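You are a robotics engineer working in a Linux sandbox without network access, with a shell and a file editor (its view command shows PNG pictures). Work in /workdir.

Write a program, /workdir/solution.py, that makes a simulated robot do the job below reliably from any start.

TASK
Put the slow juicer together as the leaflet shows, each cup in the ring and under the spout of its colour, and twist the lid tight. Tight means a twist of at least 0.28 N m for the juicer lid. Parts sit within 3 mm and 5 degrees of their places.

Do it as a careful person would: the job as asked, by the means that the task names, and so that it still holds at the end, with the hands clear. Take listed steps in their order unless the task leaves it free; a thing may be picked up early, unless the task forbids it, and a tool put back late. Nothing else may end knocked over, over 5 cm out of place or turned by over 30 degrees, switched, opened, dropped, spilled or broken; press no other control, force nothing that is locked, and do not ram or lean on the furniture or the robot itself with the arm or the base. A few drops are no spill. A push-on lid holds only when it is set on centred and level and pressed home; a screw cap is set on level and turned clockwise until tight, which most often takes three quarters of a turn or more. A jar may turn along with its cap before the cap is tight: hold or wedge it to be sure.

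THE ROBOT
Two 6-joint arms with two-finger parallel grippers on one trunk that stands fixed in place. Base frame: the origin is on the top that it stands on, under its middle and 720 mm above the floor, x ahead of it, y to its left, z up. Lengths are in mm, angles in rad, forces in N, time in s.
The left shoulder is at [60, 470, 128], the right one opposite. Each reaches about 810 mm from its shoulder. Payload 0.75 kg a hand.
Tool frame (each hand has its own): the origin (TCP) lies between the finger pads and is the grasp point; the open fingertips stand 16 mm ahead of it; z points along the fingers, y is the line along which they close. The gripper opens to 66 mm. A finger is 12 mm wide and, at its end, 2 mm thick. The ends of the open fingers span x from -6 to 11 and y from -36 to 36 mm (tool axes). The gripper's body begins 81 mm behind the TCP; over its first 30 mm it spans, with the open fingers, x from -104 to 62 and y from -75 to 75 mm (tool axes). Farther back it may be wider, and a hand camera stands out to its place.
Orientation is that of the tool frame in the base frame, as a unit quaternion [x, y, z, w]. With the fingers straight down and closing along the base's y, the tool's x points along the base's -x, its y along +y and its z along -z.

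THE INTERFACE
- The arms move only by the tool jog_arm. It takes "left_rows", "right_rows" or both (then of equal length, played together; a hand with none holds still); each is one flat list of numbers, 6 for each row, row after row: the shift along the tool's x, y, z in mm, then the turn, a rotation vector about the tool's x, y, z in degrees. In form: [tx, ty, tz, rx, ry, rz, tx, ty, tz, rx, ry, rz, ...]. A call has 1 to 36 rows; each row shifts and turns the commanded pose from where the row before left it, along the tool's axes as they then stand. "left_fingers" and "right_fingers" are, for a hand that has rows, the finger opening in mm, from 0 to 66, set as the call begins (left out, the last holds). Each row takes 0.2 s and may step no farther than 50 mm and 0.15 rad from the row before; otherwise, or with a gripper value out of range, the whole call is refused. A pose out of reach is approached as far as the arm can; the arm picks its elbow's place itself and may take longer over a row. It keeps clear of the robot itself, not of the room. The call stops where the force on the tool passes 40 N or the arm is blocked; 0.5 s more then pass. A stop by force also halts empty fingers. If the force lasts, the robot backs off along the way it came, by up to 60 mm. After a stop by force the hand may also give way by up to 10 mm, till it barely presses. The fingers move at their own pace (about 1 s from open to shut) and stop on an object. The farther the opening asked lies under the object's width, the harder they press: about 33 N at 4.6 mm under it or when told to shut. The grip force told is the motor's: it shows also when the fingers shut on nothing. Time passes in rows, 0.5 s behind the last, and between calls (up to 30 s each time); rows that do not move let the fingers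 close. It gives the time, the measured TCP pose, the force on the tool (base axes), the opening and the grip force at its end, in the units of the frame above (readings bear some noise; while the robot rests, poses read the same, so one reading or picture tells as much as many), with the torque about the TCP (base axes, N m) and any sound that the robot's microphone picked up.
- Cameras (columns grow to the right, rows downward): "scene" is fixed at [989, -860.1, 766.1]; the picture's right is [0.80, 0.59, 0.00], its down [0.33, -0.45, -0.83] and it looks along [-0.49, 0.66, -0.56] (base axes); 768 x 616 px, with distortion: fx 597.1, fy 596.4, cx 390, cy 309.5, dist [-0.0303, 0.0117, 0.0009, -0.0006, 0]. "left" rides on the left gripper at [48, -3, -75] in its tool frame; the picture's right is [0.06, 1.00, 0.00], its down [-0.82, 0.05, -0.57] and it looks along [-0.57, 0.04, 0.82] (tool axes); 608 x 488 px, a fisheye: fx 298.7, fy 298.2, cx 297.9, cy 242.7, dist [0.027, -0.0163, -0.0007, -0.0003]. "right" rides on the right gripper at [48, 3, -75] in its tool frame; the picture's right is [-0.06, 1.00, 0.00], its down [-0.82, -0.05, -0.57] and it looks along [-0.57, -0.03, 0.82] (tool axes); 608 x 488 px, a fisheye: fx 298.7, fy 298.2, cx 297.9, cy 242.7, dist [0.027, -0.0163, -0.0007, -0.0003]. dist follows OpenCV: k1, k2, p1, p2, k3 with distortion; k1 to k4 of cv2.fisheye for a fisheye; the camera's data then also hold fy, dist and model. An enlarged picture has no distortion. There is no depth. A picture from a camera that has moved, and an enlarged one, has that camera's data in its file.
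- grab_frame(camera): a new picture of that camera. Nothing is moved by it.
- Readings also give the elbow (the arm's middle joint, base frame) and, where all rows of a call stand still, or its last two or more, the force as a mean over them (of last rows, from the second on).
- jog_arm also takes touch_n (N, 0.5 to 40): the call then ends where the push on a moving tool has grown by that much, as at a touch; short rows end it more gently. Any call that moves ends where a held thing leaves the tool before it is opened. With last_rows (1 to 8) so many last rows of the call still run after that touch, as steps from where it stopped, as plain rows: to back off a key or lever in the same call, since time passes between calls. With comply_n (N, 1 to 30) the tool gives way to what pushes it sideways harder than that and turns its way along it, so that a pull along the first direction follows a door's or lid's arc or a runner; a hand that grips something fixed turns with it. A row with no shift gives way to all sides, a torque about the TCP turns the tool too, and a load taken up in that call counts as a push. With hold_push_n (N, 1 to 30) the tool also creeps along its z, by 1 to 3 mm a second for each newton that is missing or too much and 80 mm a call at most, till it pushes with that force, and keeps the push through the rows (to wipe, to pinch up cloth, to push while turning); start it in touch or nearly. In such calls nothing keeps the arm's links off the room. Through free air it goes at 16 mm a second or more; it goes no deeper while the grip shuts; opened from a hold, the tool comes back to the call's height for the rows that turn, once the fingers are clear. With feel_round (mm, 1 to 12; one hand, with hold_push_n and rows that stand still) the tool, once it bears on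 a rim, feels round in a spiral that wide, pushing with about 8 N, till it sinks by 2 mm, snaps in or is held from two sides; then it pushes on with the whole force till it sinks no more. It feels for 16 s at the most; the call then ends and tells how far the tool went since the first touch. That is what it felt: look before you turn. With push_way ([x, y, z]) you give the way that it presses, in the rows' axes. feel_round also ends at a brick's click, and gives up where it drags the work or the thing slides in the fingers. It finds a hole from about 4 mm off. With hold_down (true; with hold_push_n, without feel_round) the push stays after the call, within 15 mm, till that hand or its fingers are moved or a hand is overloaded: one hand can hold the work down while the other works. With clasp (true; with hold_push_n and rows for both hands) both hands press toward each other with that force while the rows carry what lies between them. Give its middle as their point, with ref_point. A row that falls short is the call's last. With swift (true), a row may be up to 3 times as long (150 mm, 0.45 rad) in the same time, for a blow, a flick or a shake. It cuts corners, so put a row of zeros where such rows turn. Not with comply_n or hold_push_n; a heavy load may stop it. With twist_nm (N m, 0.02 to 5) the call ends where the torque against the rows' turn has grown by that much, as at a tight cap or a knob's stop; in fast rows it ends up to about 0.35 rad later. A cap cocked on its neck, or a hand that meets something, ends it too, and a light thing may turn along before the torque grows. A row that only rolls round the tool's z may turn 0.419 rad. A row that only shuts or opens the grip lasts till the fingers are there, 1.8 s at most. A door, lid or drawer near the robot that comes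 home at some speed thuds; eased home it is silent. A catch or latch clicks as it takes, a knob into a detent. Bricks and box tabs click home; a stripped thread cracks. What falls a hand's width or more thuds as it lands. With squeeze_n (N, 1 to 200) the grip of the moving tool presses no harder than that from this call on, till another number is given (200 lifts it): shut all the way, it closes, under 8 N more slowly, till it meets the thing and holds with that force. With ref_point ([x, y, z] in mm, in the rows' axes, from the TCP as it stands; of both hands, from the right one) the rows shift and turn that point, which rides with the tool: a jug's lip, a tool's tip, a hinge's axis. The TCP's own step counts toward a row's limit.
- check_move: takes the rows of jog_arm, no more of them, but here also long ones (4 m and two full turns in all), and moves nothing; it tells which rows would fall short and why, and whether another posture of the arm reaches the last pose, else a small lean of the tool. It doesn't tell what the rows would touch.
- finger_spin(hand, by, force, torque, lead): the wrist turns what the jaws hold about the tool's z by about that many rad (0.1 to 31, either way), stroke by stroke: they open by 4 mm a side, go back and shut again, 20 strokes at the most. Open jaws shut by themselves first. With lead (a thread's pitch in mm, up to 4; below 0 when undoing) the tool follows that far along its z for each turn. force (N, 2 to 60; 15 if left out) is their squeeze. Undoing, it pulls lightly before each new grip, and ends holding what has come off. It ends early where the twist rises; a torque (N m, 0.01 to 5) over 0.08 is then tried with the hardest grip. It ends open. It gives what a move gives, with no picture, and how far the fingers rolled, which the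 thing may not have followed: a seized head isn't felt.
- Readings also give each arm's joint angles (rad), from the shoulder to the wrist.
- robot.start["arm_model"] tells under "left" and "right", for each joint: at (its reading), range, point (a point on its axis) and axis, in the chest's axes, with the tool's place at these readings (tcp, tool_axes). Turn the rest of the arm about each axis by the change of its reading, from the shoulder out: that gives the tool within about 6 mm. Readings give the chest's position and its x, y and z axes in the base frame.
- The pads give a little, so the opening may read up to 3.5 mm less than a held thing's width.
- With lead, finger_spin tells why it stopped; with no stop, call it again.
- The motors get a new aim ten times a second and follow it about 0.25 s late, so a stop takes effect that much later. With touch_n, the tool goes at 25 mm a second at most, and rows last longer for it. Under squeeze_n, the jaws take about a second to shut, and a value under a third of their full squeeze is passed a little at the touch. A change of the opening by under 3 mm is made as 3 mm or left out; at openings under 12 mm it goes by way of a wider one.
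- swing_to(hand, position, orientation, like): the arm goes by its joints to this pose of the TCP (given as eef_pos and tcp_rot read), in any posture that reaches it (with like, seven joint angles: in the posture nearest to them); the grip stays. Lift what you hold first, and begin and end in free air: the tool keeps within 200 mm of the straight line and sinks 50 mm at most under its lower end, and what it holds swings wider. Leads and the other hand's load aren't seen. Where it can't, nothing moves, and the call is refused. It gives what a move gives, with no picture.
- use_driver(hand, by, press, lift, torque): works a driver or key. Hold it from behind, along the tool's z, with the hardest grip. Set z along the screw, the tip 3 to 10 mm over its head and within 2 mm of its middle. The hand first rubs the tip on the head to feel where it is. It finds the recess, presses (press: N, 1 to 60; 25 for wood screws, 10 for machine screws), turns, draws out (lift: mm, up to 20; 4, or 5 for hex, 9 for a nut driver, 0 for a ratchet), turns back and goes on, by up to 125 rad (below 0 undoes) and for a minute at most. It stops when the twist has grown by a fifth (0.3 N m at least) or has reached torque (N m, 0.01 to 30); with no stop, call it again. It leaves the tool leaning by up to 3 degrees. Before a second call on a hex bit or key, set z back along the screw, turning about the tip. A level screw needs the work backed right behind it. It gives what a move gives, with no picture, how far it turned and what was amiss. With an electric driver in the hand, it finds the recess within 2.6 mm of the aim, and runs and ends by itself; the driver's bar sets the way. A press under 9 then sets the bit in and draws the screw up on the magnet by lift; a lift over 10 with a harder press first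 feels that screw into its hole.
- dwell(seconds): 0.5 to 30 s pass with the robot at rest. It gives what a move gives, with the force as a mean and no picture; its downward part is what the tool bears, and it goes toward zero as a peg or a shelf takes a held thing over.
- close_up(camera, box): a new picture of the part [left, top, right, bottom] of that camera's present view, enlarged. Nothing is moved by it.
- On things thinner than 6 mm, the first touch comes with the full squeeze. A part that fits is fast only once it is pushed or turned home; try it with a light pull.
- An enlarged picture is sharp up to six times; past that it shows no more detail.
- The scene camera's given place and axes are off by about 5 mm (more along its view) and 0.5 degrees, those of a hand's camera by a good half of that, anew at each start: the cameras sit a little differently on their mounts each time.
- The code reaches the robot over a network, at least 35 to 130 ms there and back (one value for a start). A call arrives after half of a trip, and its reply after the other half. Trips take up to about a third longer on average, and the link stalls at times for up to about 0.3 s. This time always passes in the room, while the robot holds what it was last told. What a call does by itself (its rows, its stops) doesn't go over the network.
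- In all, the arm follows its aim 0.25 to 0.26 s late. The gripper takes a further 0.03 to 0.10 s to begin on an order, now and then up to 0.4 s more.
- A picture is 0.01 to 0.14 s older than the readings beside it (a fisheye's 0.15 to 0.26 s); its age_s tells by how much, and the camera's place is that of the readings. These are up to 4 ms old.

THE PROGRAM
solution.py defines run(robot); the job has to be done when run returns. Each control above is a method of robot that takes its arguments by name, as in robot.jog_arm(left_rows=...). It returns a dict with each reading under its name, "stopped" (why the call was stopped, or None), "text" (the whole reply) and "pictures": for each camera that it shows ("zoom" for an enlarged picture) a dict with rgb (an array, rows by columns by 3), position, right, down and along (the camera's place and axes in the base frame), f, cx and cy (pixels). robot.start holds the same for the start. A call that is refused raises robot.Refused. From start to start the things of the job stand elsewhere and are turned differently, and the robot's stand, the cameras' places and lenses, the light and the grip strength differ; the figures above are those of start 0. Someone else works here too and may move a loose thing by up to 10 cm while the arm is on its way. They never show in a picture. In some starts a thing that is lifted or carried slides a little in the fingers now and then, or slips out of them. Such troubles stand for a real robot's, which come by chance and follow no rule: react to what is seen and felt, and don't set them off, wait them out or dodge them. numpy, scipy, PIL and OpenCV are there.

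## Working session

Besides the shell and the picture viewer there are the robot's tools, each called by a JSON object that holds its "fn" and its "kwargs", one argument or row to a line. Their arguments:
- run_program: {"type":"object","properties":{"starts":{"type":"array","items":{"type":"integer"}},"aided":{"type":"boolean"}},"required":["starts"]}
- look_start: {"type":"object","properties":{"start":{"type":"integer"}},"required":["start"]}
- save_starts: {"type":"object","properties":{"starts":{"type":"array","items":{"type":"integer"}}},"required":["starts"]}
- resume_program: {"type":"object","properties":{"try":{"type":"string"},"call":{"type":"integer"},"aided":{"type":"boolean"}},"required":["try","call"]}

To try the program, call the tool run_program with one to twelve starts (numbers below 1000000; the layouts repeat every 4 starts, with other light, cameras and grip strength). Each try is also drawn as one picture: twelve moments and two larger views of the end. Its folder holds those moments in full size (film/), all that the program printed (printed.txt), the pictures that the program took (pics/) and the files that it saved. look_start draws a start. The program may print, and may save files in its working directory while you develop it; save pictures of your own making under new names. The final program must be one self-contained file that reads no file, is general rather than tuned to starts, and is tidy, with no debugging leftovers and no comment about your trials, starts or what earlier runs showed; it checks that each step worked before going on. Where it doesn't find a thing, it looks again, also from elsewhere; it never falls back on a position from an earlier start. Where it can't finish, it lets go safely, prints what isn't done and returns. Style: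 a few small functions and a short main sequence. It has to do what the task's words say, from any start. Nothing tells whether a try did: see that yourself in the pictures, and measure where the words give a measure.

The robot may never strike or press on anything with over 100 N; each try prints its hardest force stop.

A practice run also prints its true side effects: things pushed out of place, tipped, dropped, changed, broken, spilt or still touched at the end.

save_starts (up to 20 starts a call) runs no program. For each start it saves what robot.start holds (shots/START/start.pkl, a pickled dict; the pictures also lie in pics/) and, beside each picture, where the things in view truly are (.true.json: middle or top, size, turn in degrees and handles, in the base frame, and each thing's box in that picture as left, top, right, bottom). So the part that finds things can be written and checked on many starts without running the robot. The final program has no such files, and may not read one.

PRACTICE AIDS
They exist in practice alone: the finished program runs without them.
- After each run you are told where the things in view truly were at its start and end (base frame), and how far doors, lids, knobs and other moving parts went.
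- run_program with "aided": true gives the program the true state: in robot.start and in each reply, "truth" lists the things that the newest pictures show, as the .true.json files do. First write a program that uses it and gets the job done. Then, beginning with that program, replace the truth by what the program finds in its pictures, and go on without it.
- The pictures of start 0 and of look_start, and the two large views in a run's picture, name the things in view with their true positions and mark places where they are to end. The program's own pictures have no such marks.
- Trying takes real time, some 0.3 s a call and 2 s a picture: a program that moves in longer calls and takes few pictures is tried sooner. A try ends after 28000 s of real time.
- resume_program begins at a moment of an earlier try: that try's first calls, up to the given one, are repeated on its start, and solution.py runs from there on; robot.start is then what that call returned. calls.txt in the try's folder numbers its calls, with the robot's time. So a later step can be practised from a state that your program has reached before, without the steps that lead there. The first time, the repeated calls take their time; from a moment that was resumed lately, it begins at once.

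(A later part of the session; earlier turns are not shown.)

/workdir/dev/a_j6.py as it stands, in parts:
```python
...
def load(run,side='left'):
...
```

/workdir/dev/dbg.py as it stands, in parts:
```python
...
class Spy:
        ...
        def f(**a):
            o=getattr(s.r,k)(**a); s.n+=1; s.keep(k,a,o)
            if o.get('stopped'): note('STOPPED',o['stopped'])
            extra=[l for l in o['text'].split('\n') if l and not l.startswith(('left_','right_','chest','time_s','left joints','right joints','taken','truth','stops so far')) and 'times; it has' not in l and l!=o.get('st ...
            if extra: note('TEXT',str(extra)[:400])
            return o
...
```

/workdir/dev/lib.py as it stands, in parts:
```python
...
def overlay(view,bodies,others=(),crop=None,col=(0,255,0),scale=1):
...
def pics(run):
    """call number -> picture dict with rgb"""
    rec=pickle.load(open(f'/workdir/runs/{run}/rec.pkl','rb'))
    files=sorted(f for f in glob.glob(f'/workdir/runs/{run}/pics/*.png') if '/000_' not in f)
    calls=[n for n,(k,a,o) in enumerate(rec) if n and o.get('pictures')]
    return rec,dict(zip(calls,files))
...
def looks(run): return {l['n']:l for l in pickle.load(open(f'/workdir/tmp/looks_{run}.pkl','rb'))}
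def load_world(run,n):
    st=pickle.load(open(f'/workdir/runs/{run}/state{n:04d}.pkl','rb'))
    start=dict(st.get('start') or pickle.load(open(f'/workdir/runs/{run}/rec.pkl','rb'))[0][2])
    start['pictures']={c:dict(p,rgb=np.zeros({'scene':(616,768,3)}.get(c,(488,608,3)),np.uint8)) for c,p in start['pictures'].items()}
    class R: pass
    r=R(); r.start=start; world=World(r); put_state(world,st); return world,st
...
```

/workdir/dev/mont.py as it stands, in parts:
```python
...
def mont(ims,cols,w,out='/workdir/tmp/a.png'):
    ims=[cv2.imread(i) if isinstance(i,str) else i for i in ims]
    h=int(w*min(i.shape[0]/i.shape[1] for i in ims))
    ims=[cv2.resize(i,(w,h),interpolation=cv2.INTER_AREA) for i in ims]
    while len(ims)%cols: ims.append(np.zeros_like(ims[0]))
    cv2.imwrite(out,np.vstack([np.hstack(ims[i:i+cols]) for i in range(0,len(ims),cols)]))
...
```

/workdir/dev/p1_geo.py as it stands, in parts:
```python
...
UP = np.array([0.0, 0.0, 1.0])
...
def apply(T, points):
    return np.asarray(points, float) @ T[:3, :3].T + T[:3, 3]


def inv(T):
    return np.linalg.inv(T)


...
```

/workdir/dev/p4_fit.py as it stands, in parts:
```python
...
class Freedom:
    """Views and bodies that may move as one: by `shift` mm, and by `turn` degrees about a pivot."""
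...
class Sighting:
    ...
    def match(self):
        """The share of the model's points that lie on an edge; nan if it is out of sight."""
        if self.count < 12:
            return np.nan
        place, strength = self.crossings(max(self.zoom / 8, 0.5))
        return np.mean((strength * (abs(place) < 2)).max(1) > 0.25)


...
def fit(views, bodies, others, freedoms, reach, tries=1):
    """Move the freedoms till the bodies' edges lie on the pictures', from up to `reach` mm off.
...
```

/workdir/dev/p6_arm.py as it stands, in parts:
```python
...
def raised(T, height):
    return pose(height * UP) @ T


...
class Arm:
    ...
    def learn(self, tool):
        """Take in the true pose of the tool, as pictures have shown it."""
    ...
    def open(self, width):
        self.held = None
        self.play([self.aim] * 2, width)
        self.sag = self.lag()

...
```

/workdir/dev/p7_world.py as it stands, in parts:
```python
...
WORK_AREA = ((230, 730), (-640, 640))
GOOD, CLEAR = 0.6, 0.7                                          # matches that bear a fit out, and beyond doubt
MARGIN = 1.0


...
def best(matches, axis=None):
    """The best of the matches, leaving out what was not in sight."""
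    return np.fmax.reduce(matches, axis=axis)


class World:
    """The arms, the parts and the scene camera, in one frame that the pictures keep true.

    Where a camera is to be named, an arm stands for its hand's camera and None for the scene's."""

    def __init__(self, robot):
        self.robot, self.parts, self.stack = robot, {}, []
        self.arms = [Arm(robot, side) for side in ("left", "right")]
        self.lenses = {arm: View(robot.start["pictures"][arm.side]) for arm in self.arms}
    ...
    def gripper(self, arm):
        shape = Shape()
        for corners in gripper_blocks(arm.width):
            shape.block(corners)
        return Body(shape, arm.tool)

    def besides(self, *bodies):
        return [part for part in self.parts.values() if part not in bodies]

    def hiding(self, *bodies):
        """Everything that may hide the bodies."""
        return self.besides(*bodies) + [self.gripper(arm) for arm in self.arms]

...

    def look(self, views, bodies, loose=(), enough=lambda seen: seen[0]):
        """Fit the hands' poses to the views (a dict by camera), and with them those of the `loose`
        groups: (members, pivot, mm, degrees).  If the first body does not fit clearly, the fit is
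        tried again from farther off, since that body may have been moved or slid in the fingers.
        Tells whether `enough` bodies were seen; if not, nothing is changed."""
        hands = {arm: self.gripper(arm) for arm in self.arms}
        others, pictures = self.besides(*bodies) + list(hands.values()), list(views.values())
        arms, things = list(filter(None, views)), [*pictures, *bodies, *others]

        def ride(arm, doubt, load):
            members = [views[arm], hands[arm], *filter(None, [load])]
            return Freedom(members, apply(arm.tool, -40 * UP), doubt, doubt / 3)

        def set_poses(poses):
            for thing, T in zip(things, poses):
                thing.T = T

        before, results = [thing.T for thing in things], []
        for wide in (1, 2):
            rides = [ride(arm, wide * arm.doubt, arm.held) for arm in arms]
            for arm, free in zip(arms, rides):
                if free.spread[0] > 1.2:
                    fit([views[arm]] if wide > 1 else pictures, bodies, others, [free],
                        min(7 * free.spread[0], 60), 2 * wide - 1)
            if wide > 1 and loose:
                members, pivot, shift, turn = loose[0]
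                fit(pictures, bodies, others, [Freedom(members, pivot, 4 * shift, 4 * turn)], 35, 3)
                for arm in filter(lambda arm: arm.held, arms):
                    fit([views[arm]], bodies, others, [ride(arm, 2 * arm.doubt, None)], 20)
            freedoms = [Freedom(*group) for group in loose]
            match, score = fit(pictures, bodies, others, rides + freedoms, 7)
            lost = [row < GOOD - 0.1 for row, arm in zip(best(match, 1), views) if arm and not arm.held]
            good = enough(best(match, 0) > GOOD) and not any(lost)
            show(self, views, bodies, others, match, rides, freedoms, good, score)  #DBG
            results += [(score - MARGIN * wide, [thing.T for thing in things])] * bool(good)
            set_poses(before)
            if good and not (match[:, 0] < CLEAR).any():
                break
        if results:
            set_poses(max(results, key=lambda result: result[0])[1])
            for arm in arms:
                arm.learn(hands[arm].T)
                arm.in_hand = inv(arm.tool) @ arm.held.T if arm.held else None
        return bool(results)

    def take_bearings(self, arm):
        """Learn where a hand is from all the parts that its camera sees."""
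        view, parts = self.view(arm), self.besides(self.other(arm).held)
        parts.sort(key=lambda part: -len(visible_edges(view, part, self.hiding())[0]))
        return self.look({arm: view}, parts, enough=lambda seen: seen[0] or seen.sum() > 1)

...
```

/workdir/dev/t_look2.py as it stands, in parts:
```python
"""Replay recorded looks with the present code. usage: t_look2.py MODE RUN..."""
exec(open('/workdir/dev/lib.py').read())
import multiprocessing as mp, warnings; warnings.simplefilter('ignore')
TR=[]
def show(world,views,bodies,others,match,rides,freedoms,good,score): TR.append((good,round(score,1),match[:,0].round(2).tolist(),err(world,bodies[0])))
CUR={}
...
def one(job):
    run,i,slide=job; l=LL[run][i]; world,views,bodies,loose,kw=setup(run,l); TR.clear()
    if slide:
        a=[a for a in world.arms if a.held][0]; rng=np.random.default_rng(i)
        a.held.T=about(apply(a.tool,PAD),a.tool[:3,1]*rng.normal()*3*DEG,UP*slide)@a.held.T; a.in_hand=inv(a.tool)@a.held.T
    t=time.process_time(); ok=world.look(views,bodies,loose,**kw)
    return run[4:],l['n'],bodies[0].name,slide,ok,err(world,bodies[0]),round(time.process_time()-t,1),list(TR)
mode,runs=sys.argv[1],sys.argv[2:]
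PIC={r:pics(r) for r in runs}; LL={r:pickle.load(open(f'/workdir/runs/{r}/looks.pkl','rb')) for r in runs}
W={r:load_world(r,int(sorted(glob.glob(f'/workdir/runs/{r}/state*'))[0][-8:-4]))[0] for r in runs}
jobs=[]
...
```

```bash
cd /workdir; python3 - <<'E'
p='dev/p7_world.py'; s=open(p).read()
old=s[s.index('        before, results = [thing.T'):s.index('    def take_bearings')]
new='''        def grade_fit(rides):
            freedoms = [Freedom(*group) for group in loose]
            match, score = fit(pictures, bodies, others, rides + freedoms, 7)
            lost = [row < GOOD - 0.1 for row, arm in zip(best(match, 1), views) if arm and not arm.held]
            good = enough(best(match, 0) > GOOD) and not any(lost)
            show(self, views, bodies, others, match, rides, freedoms, good, score)  #DBG
            return good, score, not (match[:, 0] < CLEAR).any(), [thing.T for thing in things]

        before = [thing.T for thing in things]
        for wide in (1, 2):
            rides = [ride(arm, wide * arm.doubt, arm.held) for arm in arms]
            for free in filter(lambda free: free.spread[0] > 1.2, rides):
                fit(pictures, bodies, others, [free], min(7 * free.spread[0], 60), 2 * wide - 1)
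            good, score, clear, poses = grade_fit(rides)
            if loose and not (good and clear):
                members, pivot, shift, turn = loose[0]
                fit(pictures, bodies, others, [Freedom(members, pivot, 4 * shift, 4 * turn)], 35, 2)
                for arm in filter(lambda arm: arm.held, arms):
                    fit([views[arm]], bodies, others, [ride(arm, 2 * arm.doubt, None)], 20)
                good, _, _, poses = max((good, score + 1, clear, poses), grade_fit(rides), key=lambda r: r[:2])
            set_poses(poses if good else before)
            if good:
                for arm in arms:
                    arm.learn(hands[arm].T)
                    arm.in_hand = inv(arm.tool) @ arm.held.T if arm.held else None
                return True
        return False

'''
s=s.replace(old,new).replace('MARGIN = 1.0\n','')
open(p,'w').write(s)
p='dev/lib.py'; s=open(p).read()
s=s.replace("""files=sorted(f for f in glob.glob(f'/workdir/runs/{run}/pics/*.png') if '/000_' not in f)""","""files=sorted((f for f in glob.glob(f'/workdir/runs/{run}/pics/*.png') if '/000_' not in f),key=lambda f:int(f.split('/')[-1].split('_')[0]))""")
open(p,'w').write(s)
p='dev/t_look2.py'; s=open(p).read()
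s=s.replace("TR.append((good,round(score,1),","TR.append((int(good),round(float(score),1),")
open(p,'w').write(s)
E
ls runs/021_start11/pics | grep png | sort -n | tail -3;  ls runs/021_start11/pics | grep -c png; time python3 dev/t_look2.py bad 021_start7 021_start11 021_start22 | cut -c1-220
```

```text
1608_left.png
1611_zoom.png
1612_left.png
844
34 jobs
start7 82 pulp cup 0 True (1.7, 0.4) 2.8 [(1, 15.8, [0.75, 0.54], (10.9, 0.4)), (1, 20.8, [0.81, 0.85], (1.7, 0.4))]
start7 87 pulp cup 0 True (1.5, 0.6) 2.5 [(1, 17.5, [0.79, 0.58], (10.4, 0.6)), (1, 21.8, [0.79, 0.82], (1.5, 0.6))]
start7 169 strainer 0 True (2.4, 0.0) 0.7 [(1, 9.1, [0.94], (2.4, 0.0))]
start7 179 lid 0 True (2.1, 0.0) 1.5 [(1, 11.1, [0.45], (2.1, 0.0))]
start7 186 pulp cup 0 True (4.5, 2.4) 3.0 [(0, 19.9, [0.38, 0.58], (7.1, 2.4)), (1, 24.4, [0.58, 0.7], (4.5, 2.4))]
start7 202 pulp cup 0 False (4.4, 2.4) 3.5 [(0, 10.9, [0.57, 0.57], (4.5, 2.4)), (0, 10.8, [0.57, 0.56], (4.5, 2.4)), (0, 10.9, [0.57, 0.57], (4.6, 2.4)), (0, 10.3, [0.59, 0.5], (5.0, 2.4))]
start7 208 lid 0 True (2.1, 0.0) 1.6 [(1, 13.0, [0.52], (2.1, 0.0))]
start7 281 drum 0 True (0.7, 0.1) 6.9 [(1, 44.6, [0.8, 0.63, 0.42], (0.6, 0.1)), (1, 55.7, [0.82, 0.64, 0.85], (0.7, 0.1))]
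start7 539 lid 0 True (1.8, 0.1) 6.9 [(1, 54.9, [0.88, 0.8, 0.53], (1.8, 0.1)), (1, 55.9, [0.88, 0.81, 0.53], (1.8, 0.1))]
start7 542 lid 0 True (1.8, 0.0) 6.8 [(1, 52.8, [0.86, 0.8, 0.5], (1.8, 0.0)), (1, 52.7, [0.87, 0.79, 0.53], (1.8, 0.1))]
start7 548 motor 0 True (0.5, 0.0) 1.2 [(1, 14.5, [0.79], (0.5, 0.0))]
start7 551 lid 0 True (1.0, 0.1) 1.4 [(1, 46.7, [0.9, nan, nan], (1.0, 0.1))]
start7 558 lid 0 True (1.0, 0.0) 2.0 [(1, 18.8, [0.59], (1.0, 0.0))]
start7 639 pusher 0 True (4.0, 1.4) 5.7 [(0, 35.5, [0.6, 0.59, 0.54], (3.1, 1.0)), (1, 38.4, [0.68, 0.56, 0.56], (4.0, 1.4))]
start11 100 pulp cup 0 True (1.7, 0.1) 1.9 [(0, 19.5, [0.43, 0.57], (8.7, 15.9)), (1, 28.7, [0.85, 0.9], (1.7, 0.1))]
start11 163 drum 0 True (2.1, 0.4) 5.0 [(0, 18.8, [0.32, 0.3], (13.3, 1.6)), (1, 33.8, [0.79, 0.72], (2.1, 0.4))]
start11 168 drum 0 True (1.4, 0.1) 6.7 [(1, 51.9, [0.86, 0.87, 0.3], (1.3, 0.0)), (1, 61.0, [0.84, 0.86, 0.66], (1.4, 0.1))]
start11 171 motor 0 True (0.5, 0.0) 0.5 [(1, 17.3, [0.76], (0.5, 0.0))]
start11 970 auger 0 True (1.5, 0.7) 6.3 [(0, 57.4, [nan, 0.48, 0.48], (5.0, 7.4)), (1, 60.8, [nan, 0.75, 0.62], (1.5, 0.7))]
start11 1005 auger 0 True (1.5, 0.3) 5.2 [(0, 56.4, [0.45, 0.54, 0.55], (2.5, 4.1)), (1, 63.2, [0.68, 0.8, 0.73], (1.5, 0.3))]
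start11 1426 auger 0 True (1.3, 0.0) 5.0 [(0, 14.2, [0.4, 0.53, 0.44], (6.0, 9.0)), (1, 20.4, [0.7, 0.68, 0.58], (1.3, 0.0))]
start11 1483 auger 0 False (427.0, 69.0) 4.0 [(0, -2.4, [0.1, 0.54], (426.8, 69.0)), (0, -0.8, [0.19, 0.57], (438.1, 69.0)), (0, -2.6, [0.11, 0.52], (427.4, 69.0)), (0, -0.1, [0.23, 0.59], (434.1, 69.0))]
start11 1517 auger 0 True (234.8, 69.0) 9.1 [(0, 20.9, [nan, 0.31], (235.9, 69.0)), (0, 21.6, [nan, 0.47], (224.0, 69.0)), (1, 20.6, [0.92, 0.36], (234.8, 69.0)), (0, 18.8, [nan, 0.35], (230.4, 69.0))]
start11 1542 auger 0 True (235.5, 69.0) 10.3 [(0, 25.6, [0.44, 0.27], (235.7, 69.0)), (0, 27.6, [nan, 0.44], (223.4, 69.0)), (1, 27.4, [0.79, 0.26], (235.5, 69.0)), (0, 27.6, [nan, 0.44], (223.3, 69.0))]
start22 161 drum 0 True (1.2, 0.3) 6.4 [(1, 62.3, [0.78, 0.86, 0.46], (1.2, 0.3)), (1, 61.8, [0.78, 0.86, 0.46], (1.2, 0.3))]
start22 164 drum 0 False (2.1, 0.5) 2.6 [(0, 2.2, [0.53], (1.6, 0.4)), (0, 1.8, [0.53], (2.8, 1.6))]
start22 176 drum 0 True (0.7, 1.1) 1.5 [(1, 12.3, [0.61], (0.7, 1.1))]
start22 219 drum 0 True (1.5, 0.4) 6.4 [(1, 51.9, [0.81, 0.74, 0.43], (1.5, 0.4)), (1, 54.0, [0.81, 0.74, 0.47], (1.5, 0.4))]
start22 222 drum 0 True (1.2, 0.7) 1.5 [(1, 5.0, [0.29], (1.2, 0.7))]
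start22 263 drum 0 True (1.0, 0.5) 6.2 [(1, 57.5, [0.8, 0.82, 0.34], (1.0, 0.5)), (1, 61.4, [0.79, 0.82, 0.48], (1.0, 0.5))]
start22 266 drum 0 False (3.5, 0.6) 2.0 [(0, -2.1, [0.39], (3.4, 0.6)), (0, -2.7, [0.39], (3.0, 0.5))]
start22 277 drum 0 True (1.8, 1.4) 1.4 [(1, 12.8, [0.69], (1.8, 1.4))]
start22 341 drum 0 True (3.8, 1.2) 3.8 [(0, 24.4, [0.55, 0.54], (3.5, 1.2)), (1, 27.4, [0.66, 0.6], (3.8, 1.2))]
start22 371 drum 0 True (1.5, 1.8) 1.4 [(1, 13.5, [0.67], (1.5, 1.8))]
ok 30 of 34 wide 23 median err [1.5  0.35] cpu 3.9323529411764713
real	1m9.458s
user	2m15.537s
sys	0m0.791s
```

```bash
cd /workdir; sed -i 's/if self.count < 12:/if self.count < 24:/' dev/p4_fit.py; time python3 dev/t_look2.py slide 021_start7 021_start2 021_start22 021_start21 021_start12 | cut -c1-250
```

```text
120 jobs
start7 78 pulp cup 15 True (3.2, 0.4) 2.3 [(1, 12.6, [0.65, 0.47], (14.9, 1.5)), (1, 19.4, [1.0, 0.79], (3.2, 0.4))]
start7 82 pulp cup 8 True (31.1, 1.8) 2.6 [(0, 13.1, [0.42, 0.39], (19.6, 2.7)), (1, 14.5, [0.16, 0.76], (31.1, 1.8))]
start7 620 pusher 0 True (4.6, 0.7) 5.9 [(1, 51.5, [0.82, 0.68, 0.69], (4.6, 0.7)), (1, 51.6, [0.83, 0.66, 0.7], (4.7, 0.8))]
start7 620 pusher 15 True (4.6, 0.9) 6.4 [(1, 45.2, [0.69, 0.57, 0.35], (2.8, 0.3)), (1, 52.1, [0.83, 0.69, 0.7], (4.6, 0.9))]
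start7 626 pusher 0 True (3.7, 0.9) 4.8 [(1, 47.0, [0.75, 0.64, 0.65], (3.7, 0.9)), (1, 46.3, [0.75, 0.61, 0.67], (3.7, 0.9))]
start7 626 pusher 8 True (3.6, 0.1) 5.4 [(0, 38.1, [0.44, 0.46, 0.38], (5.7, 1.3)), (1, 46.8, [0.68, 0.66, 0.66], (3.6, 0.1))]
start2 605 pusher 15 True (2.0, 2.2) 6.0 [(1, 53.8, [0.69, 0.68, 0.39], (2.1, 1.2)), (1, 59.2, [0.86, 0.69, 0.7], (2.0, 2.2))]
start22 38 juice cup 15 True (10.6, 4.4) 2.8 [(1, 17.0, [0.75, 0.52], (7.5, 3.4)), (1, 19.1, [0.76, 0.83], (10.6, 4.4))]
start12 37 juice cup 15 True (18.4, 0.7) 2.6 [(0, 11.7, [0.4, 0.53], (10.0, 0.4)), (1, 15.9, [0.41, 0.87], (18.4, 0.7))]
ok 120 of 120 wide 91 median err [1.4 0.3] cpu 4.420833333333333
real	4m32.217s
user	8m55.365s
sys	0m2.286s
```

```bash
cd /workdir; python3 - <<'E'
p='dev/p7_world.py'; s=open(p).read()
old=s[s.index('    def look(self'):s.index('    def take_bearings')]
new='''    def look(self, views, bodies, loose=(), enough=lambda seen: seen[0]):
        """Fit the hands' poses to the views (a dict by camera), and with them those of the `loose`
        groups: (members, pivot, mm, degrees).  Where the first body does not fit clearly, it may
        have been moved or have slid in the fingers, and is sought from farther off.
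        Tells whether `enough` of the bodies were seen; if not, nothing is changed."""
        hands = {arm: self.gripper(arm) for arm in self.arms}
        others, pictures = self.besides(*bodies) + list(hands.values()), list(views.values())
        arms, before = list(filter(None, views)), {thing: thing.T for thing in [*pictures, *bodies, *others]}
        holders, results = [arm for arm in arms if arm.held], []

        def ride(arm, doubt, load):
            members = [views[arm], hands[arm], *filter(None, [load])]
            return Freedom(members, apply(arm.tool, -40 * UP), doubt, doubt / 3)

        def fits_clearly(rides):
            freedoms = [Freedom(*group) for group in loose]
            match, score = fit(pictures, bodies, others, rides + freedoms, 7)
            lost = [m < GOOD - 0.1 for m, arm in zip(best(match, 1), views) if arm and not arm.held]
            good = enough(best(match, 0) > GOOD) and not any(lost)
            show(self, views, bodies, others, match, rides, freedoms, good, score)  #DBG
            results.append((good, score + (not results), {thing: thing.T for thing in before}))
            return good and not (match[:, 0] < CLEAR).any()

        for wide in (1, 2):
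            rides = [ride(arm, wide * arm.doubt, arm.held) for arm in arms]
            for free in filter(lambda free: free.spread[0] > 1.2, rides):
                fit(pictures, bodies, others, [free], min(7 * free.spread[0], 60), 2 * wide - 1)
            if not fits_clearly(rides) and loose:
                members, pivot, shift, turn = loose[0]
                fit(pictures, bodies, others, [Freedom(members, pivot, 4 * shift, 4 * turn)], 35, 2)
                for arm in holders:
                    fit([views[arm]], bodies, others, [ride(arm, 2 * arm.doubt, None)], 20)
                fits_clearly(rides)
            good, _, poses = max(results, key=lambda result: result[:2])
            if good and (poses is results[0][2] or not holders):
                break
            grips = {arm.held: arm.tool @ inv(hands[arm].T) @ arm.held.T for arm in holders}
            set_poses(before | grips)
        set_poses(poses if good else before)
        for arm in arms * bool(good):
            arm.learn(hands[arm].T)
            arm.in_hand = inv(arm.tool) @ arm.held.T if arm.held else None
        return good

'''
s=s.replace(old,new)
s=s.replace('''class World:''','''def set_poses(poses):
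    for thing, T in poses.items():
        thing.T = T


class World:''')
open(p,'w').write(s)
E
time python3 dev/t_look2.py slide 021_start7 021_start2 021_start22 021_start21 021_start12 | cut -c1-280
```

```text
120 jobs
start7 78 pulp cup 15 True (3.2, 0.4) 4.2 [(1, 12.6, [0.65, 0.47], (14.9, 1.5)), (1, 19.4, [1.0, 0.79], (3.2, 0.4)), (1, 19.2, [1.0, 0.79], (3.3, 0.5))]
start7 82 pulp cup 8 True (31.1, 1.7) 5.4 [(0, 13.1, [0.42, 0.39], (19.6, 2.7)), (1, 14.5, [0.16, 0.76], (31.1, 1.8)), (1, 14.3, [0.25, 0.75], (31.3, 1.8)), (1, 14.6, [0.16, 0.76], (31.1, 1.7))]
start7 620 pusher 0 True (4.6, 0.7) 6.2 [(1, 51.5, [0.82, 0.68, 0.69], (4.6, 0.7)), (1, 51.6, [0.83, 0.66, 0.7], (4.7, 0.8))]
start7 620 pusher 15 True (4.6, 0.9) 13.5 [(1, 45.2, [0.69, 0.57, 0.35], (2.8, 0.3)), (1, 52.1, [0.83, 0.69, 0.7], (4.6, 0.9)), (1, 50.4, [0.75, 0.63, 0.71], (3.4, 0.2)), (1, 51.6, [0.83, 0.69, 0.7], (4.6, 0.7))]
start7 626 pusher 0 True (3.7, 0.9) 4.5 [(1, 47.0, [0.75, 0.64, 0.65], (3.7, 0.9)), (1, 46.3, [0.75, 0.61, 0.67], (3.7, 0.9))]
start7 626 pusher 8 True (3.6, 0.1) 10.7 [(0, 38.1, [0.44, 0.46, 0.38], (5.7, 1.3)), (1, 46.8, [0.68, 0.66, 0.66], (3.6, 0.1)), (1, 46.4, [0.72, 0.63, 0.67], (3.6, 0.7)), (1, 46.2, [0.73, 0.6, 0.68], (3.6, 0.8))]
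start2 605 pusher 15 True (2.0, 2.2) 10.3 [(1, 53.8, [0.69, 0.68, 0.39], (2.1, 1.2)), (1, 59.2, [0.86, 0.69, 0.7], (2.0, 2.2)), (1, 58.6, [0.8, 0.73, 0.71], (3.8, 0.0))]
start22 38 juice cup 15 True (10.6, 4.5) 3.9 [(1, 17.0, [0.75, 0.52], (7.5, 3.4)), (1, 19.1, [0.76, 0.83], (10.6, 4.4)), (1, 19.2, [0.76, 0.84], (10.6, 4.5))]
start12 37 juice cup 15 True (12.8, 0.6) 5.3 [(0, 11.7, [0.4, 0.53], (10.0, 0.4)), (1, 15.9, [0.41, 0.87], (18.4, 0.7)), (1, 15.7, [0.54, 0.88], (12.9, 0.7)), (1, 16.4, [0.52, 0.83], (12.8, 0.6))]
ok 120 of 120 wide 91 median err [1.4 0.3] cpu 7.1066666666666665
real	7m17.073s
user	14m17.341s
sys	0m2.712s
```

```bash
cd /workdir; cat > dev/t_look3.py <<'E'
src=open('/workdir/dev/t_look2.py').read()
exec(src[:src.index('mode,runs=')])
cases=[a.split(':') for a in sys.argv[1:]]
runs={c[0] for c in cases}
PIC={r:pics(r) for r in runs}; LL={r:pickle.load(open(f'/workdir/runs/{r}/looks.pkl','rb')) for r in runs}
W={r:load_world(r,int(sorted(glob.glob(f'/workdir/runs/{r}/state*'))[0][-8:-4]))[0] for r in runs}
ims=[]; _set=setup
def setup(run,l):
    global KEEP; KEEP=_set(run,l); return KEEP
for r,n,sl in cases:
    i=[k for k,l in enumerate(LL[r]) if l['n']==int(n)][0]
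    print(one((r,i,int(sl))))
    world,views,bodies=KEEP[:3]
    ims+=[overlay(v,bodies,world.hiding(*bodies)) for v in views.values()]
mont(ims,len(views),500)
E
python3 dev/t_look3.py 021_start7:82:8 021_start22:38:15 021_start12:37:15
```

```text
('start7', 82, 'pulp cup', 8, True, (31.1, 1.7), 5.0, [(0, 13.1, [0.42, 0.39], (19.6, 2.7)), (1, 14.5, [0.16, 0.76], (31.1, 1.8)), (1, 14.3, [0.25, 0.75], (31.3, 1.8)), (1, 14.6, [0.16, 0.76], (31.1, 1.7))])
('start22', 38, 'juice cup', 15, True, (10.6, 4.5), 4.0, [(1, 17.0, [0.75, 0.52], (7.5, 3.4)), (1, 19.1, [0.76, 0.83], (10.6, 4.4)), (1, 19.2, [0.76, 0.84], (10.6, 4.5))])
('start12', 37, 'juice cup', 15, True, (12.8, 0.6), 5.0, [(0, 11.7, [0.4, 0.53], (10.0, 0.4)), (1, 15.9, [0.41, 0.87], (18.4, 0.7)), (1, 15.7, [0.54, 0.88], (12.9, 0.7)), (1, 16.4, [0.52, 0.83], (12.8, 0.6))])
```

View /workdir/tmp/a.png

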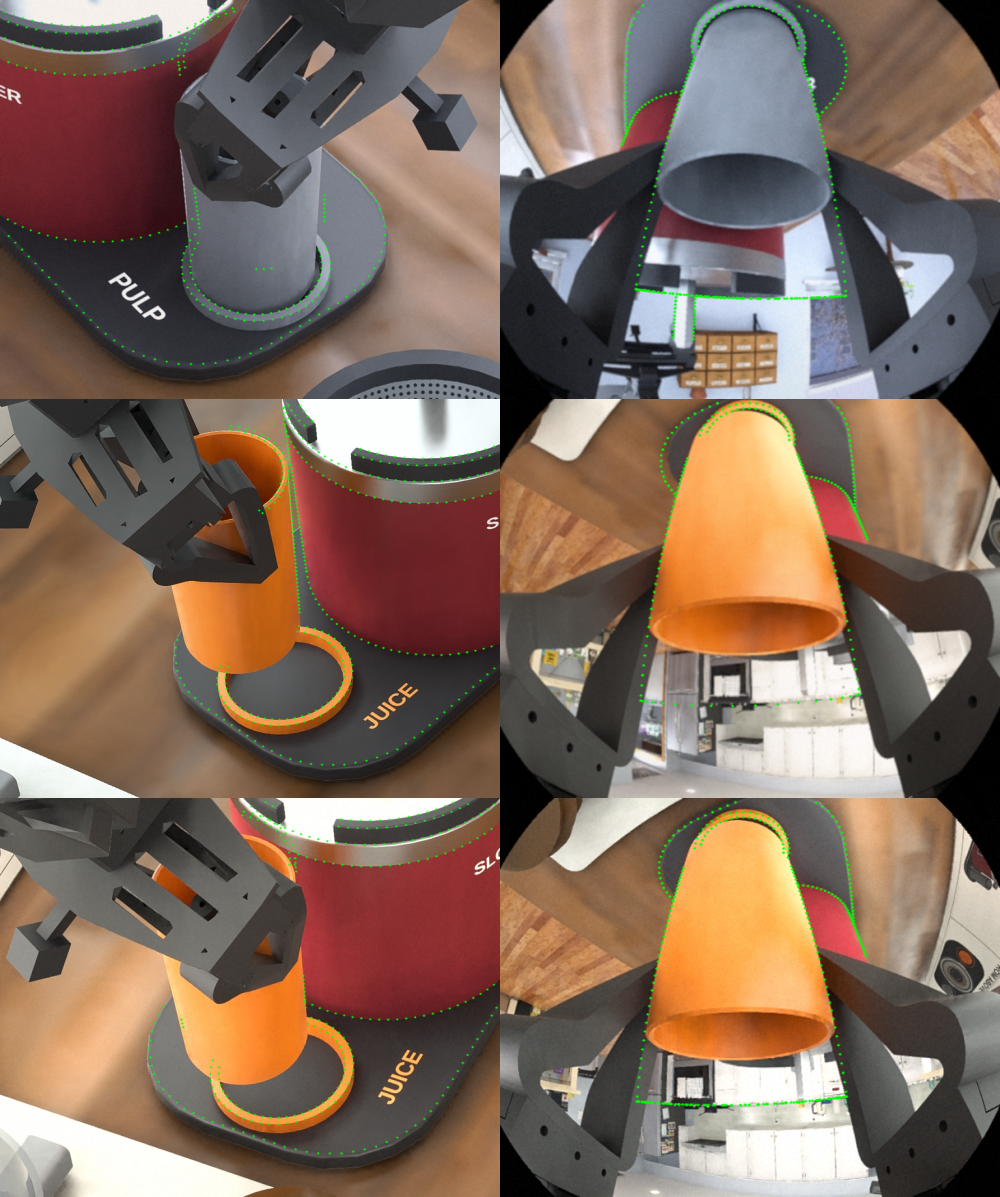

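```bash
cd /workdir; python3 - <<'E'
p='dev/p7_world.py'; s=open(p).read()
s=s.replace('''                members, pivot, shift, turn = loose[0]
''','''                members, pivot, shift, turn = loose[0]
                set_poses({arm.held: raised(arm.held.T, -SLIDE) for arm in holders})
''').replace('''GOOD, CLEAR =''','''SLIDE = 8                                                       # how far a part usually slides in the fingers
GOOD, CLEAR =''')
open(p,'w').write(s)
E
python3 dev/t_look3.py 021_start7:82:8 021_start22:38:15 021_start12:37:15 021_start7:82:0 021_start7:78:15 021_start7:281:0 021_start11:168:0 021_start11:970:0 021_start11:1426:0 021_start11:1517:0 021_start11:1542:0 | cut -c1-260; python3 dev/t_look3.py 021_start7:620:0  021_start7:639:0 021_start2:605:0
```

```text
('start7', 82, 'pulp cup', 8, True, (1.5, 0.1), 4.0, [(0, 13.1, [0.42, 0.39], (19.6, 2.7)), (1, 21.9, [0.9, 0.83], (1.4, 0.2)), (1, 22.0, [0.93, 0.86], (1.5, 0.1))])
('start22', 38, 'juice cup', 15, True, (1.4, 0.3), 4.2, [(1, 17.0, [0.75, 0.52], (7.5, 3.4)), (1, 18.6, [0.92, 0.79], (5.1, 1.8)), (1, 23.1, [0.99, 0.8], (1.4, 0.3))])
('start12', 37, 'juice cup', 15, True, (2.1, 0.4), 4.0, [(0, 11.7, [0.4, 0.53], (10.0, 0.4)), (1, 21.2, [0.96, 0.73], (2.6, 0.8)), (1, 22.5, [0.92, 0.89], (2.1, 0.4))])
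('start7', 82, 'pulp cup', 0, True, (1.5, 0.2), 4.0, [(1, 15.8, [0.75, 0.54], (10.9, 0.4)), (1, 20.8, [0.81, 0.86], (1.7, 0.4)), (1, 21.7, [0.9, 0.86], (1.5, 0.2))])
('start7', 78, 'pulp cup', 15, True, (0.8, 1.0), 4.2, [(1, 12.6, [0.65, 0.47], (14.9, 1.5)), (1, 20.1, [0.94, 0.79], (0.8, 1.0)), (1, 20.0, [0.91, 0.79], (0.7, 1.0))])
('start7', 281, 'drum', 0, True, (0.6, 0.1), 13.6, [(1, 44.6, [0.8, 0.63, 0.42], (0.6, 0.1)), (1, 55.5, [0.82, 0.65, 0.86], (0.7, 0.1)), (1, 61.3, [0.82, 0.67, 0.86], (0.6, 0.1)), (1, 61.1, [0.82, 0.66, 0.85], (0.6, 0.1))])
('start11', 168, 'drum', 0, True, (1.3, 0.1), 13.4, [(1, 51.9, [0.86, 0.87, 0.3], (1.3, 0.0)), (1, 59.9, [0.84, 0.86, 0.6], (1.4, 0.1)), (1, 60.2, [0.84, 0.86, 0.6], (1.3, 0.1)), (1, 61.3, [0.84, 0.86, 0.67], (1.3, 0.1))])
('start11', 970, 'auger', 0, True, (1.4, 0.7), 12.5, [(0, 57.4, [nan, 0.48, 0.48], (5.0, 7.4)), (1, 62.0, [nan, 0.76, 0.64], (1.4, 0.7)), (1, 61.8, [nan, 0.76, 0.65], (1.4, 0.8)), (1, 61.6, [nan, 0.77, 0.64], (1.5, 0.8))])
('start11', 1426, 'auger', 0, True, (1.3, 0.0), 10.3, [(0, 14.2, [0.4, 0.53, 0.44], (6.0, 9.0)), (1, 20.7, [0.71, 0.69, 0.6], (1.3, 0.0)), (1, 19.3, [0.69, 0.71, 0.59], (1.3, 0.0)), (1, 19.6, [0.69, 0.68, 0.58], (1.2, 0.0))])
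('start11', 1517, 'auger', 0, np.False_, (236.0, 69.0), 9.9, [(0, 20.9, [nan, 0.31], (235.9, 69.0)), (0, 21.6, [nan, 0.47], (224.0, 69.0)), (0, 18.7, [nan, 0.36], (234.8, 69.0)), (0, 18.8, [nan, 0.35], (230.4, 69.0))])
('start11', 1542, 'auger', 0, np.False_, (236.3, 69.0), 10.2, [(0, 25.4, [nan, 0.27], (235.7, 69.0)), (0, 27.6, [nan, 0.44], (223.4, 69.0)), (0, 25.9, [nan, 0.26], (235.5, 69.0)), (0, 27.6, [nan, 0.44], (223.3, 69.0))])
('start7', 620, 'pusher', 0, True, (4.6, 0.7), 6.2, [(1, 51.5, [0.82, 0.68, 0.69], (4.6, 0.7)), (1, 51.8, [0.83, 0.66, 0.7], (4.6, 0.8))])
('start7', 639, 'pusher', 0, True, (4.0, 1.4), 12.1, [(0, 35.5, [0.6, 0.59, 0.54], (3.1, 1.0)), (1, 38.4, [0.65, 0.6, 0.55], (4.0, 1.4)), (1, 34.6, [0.69, 0.55, 0.58], (4.9, 1.4)), (1, 37.8, [0.63, 0.58, 0.55], (4.2, 1.4))])
('start2', 605, 'pusher', 0, True, (2.3, 1.7), 3.0, [(1, 59.2, [0.77, 0.76, 0.71], (2.3, 1.7))])
```

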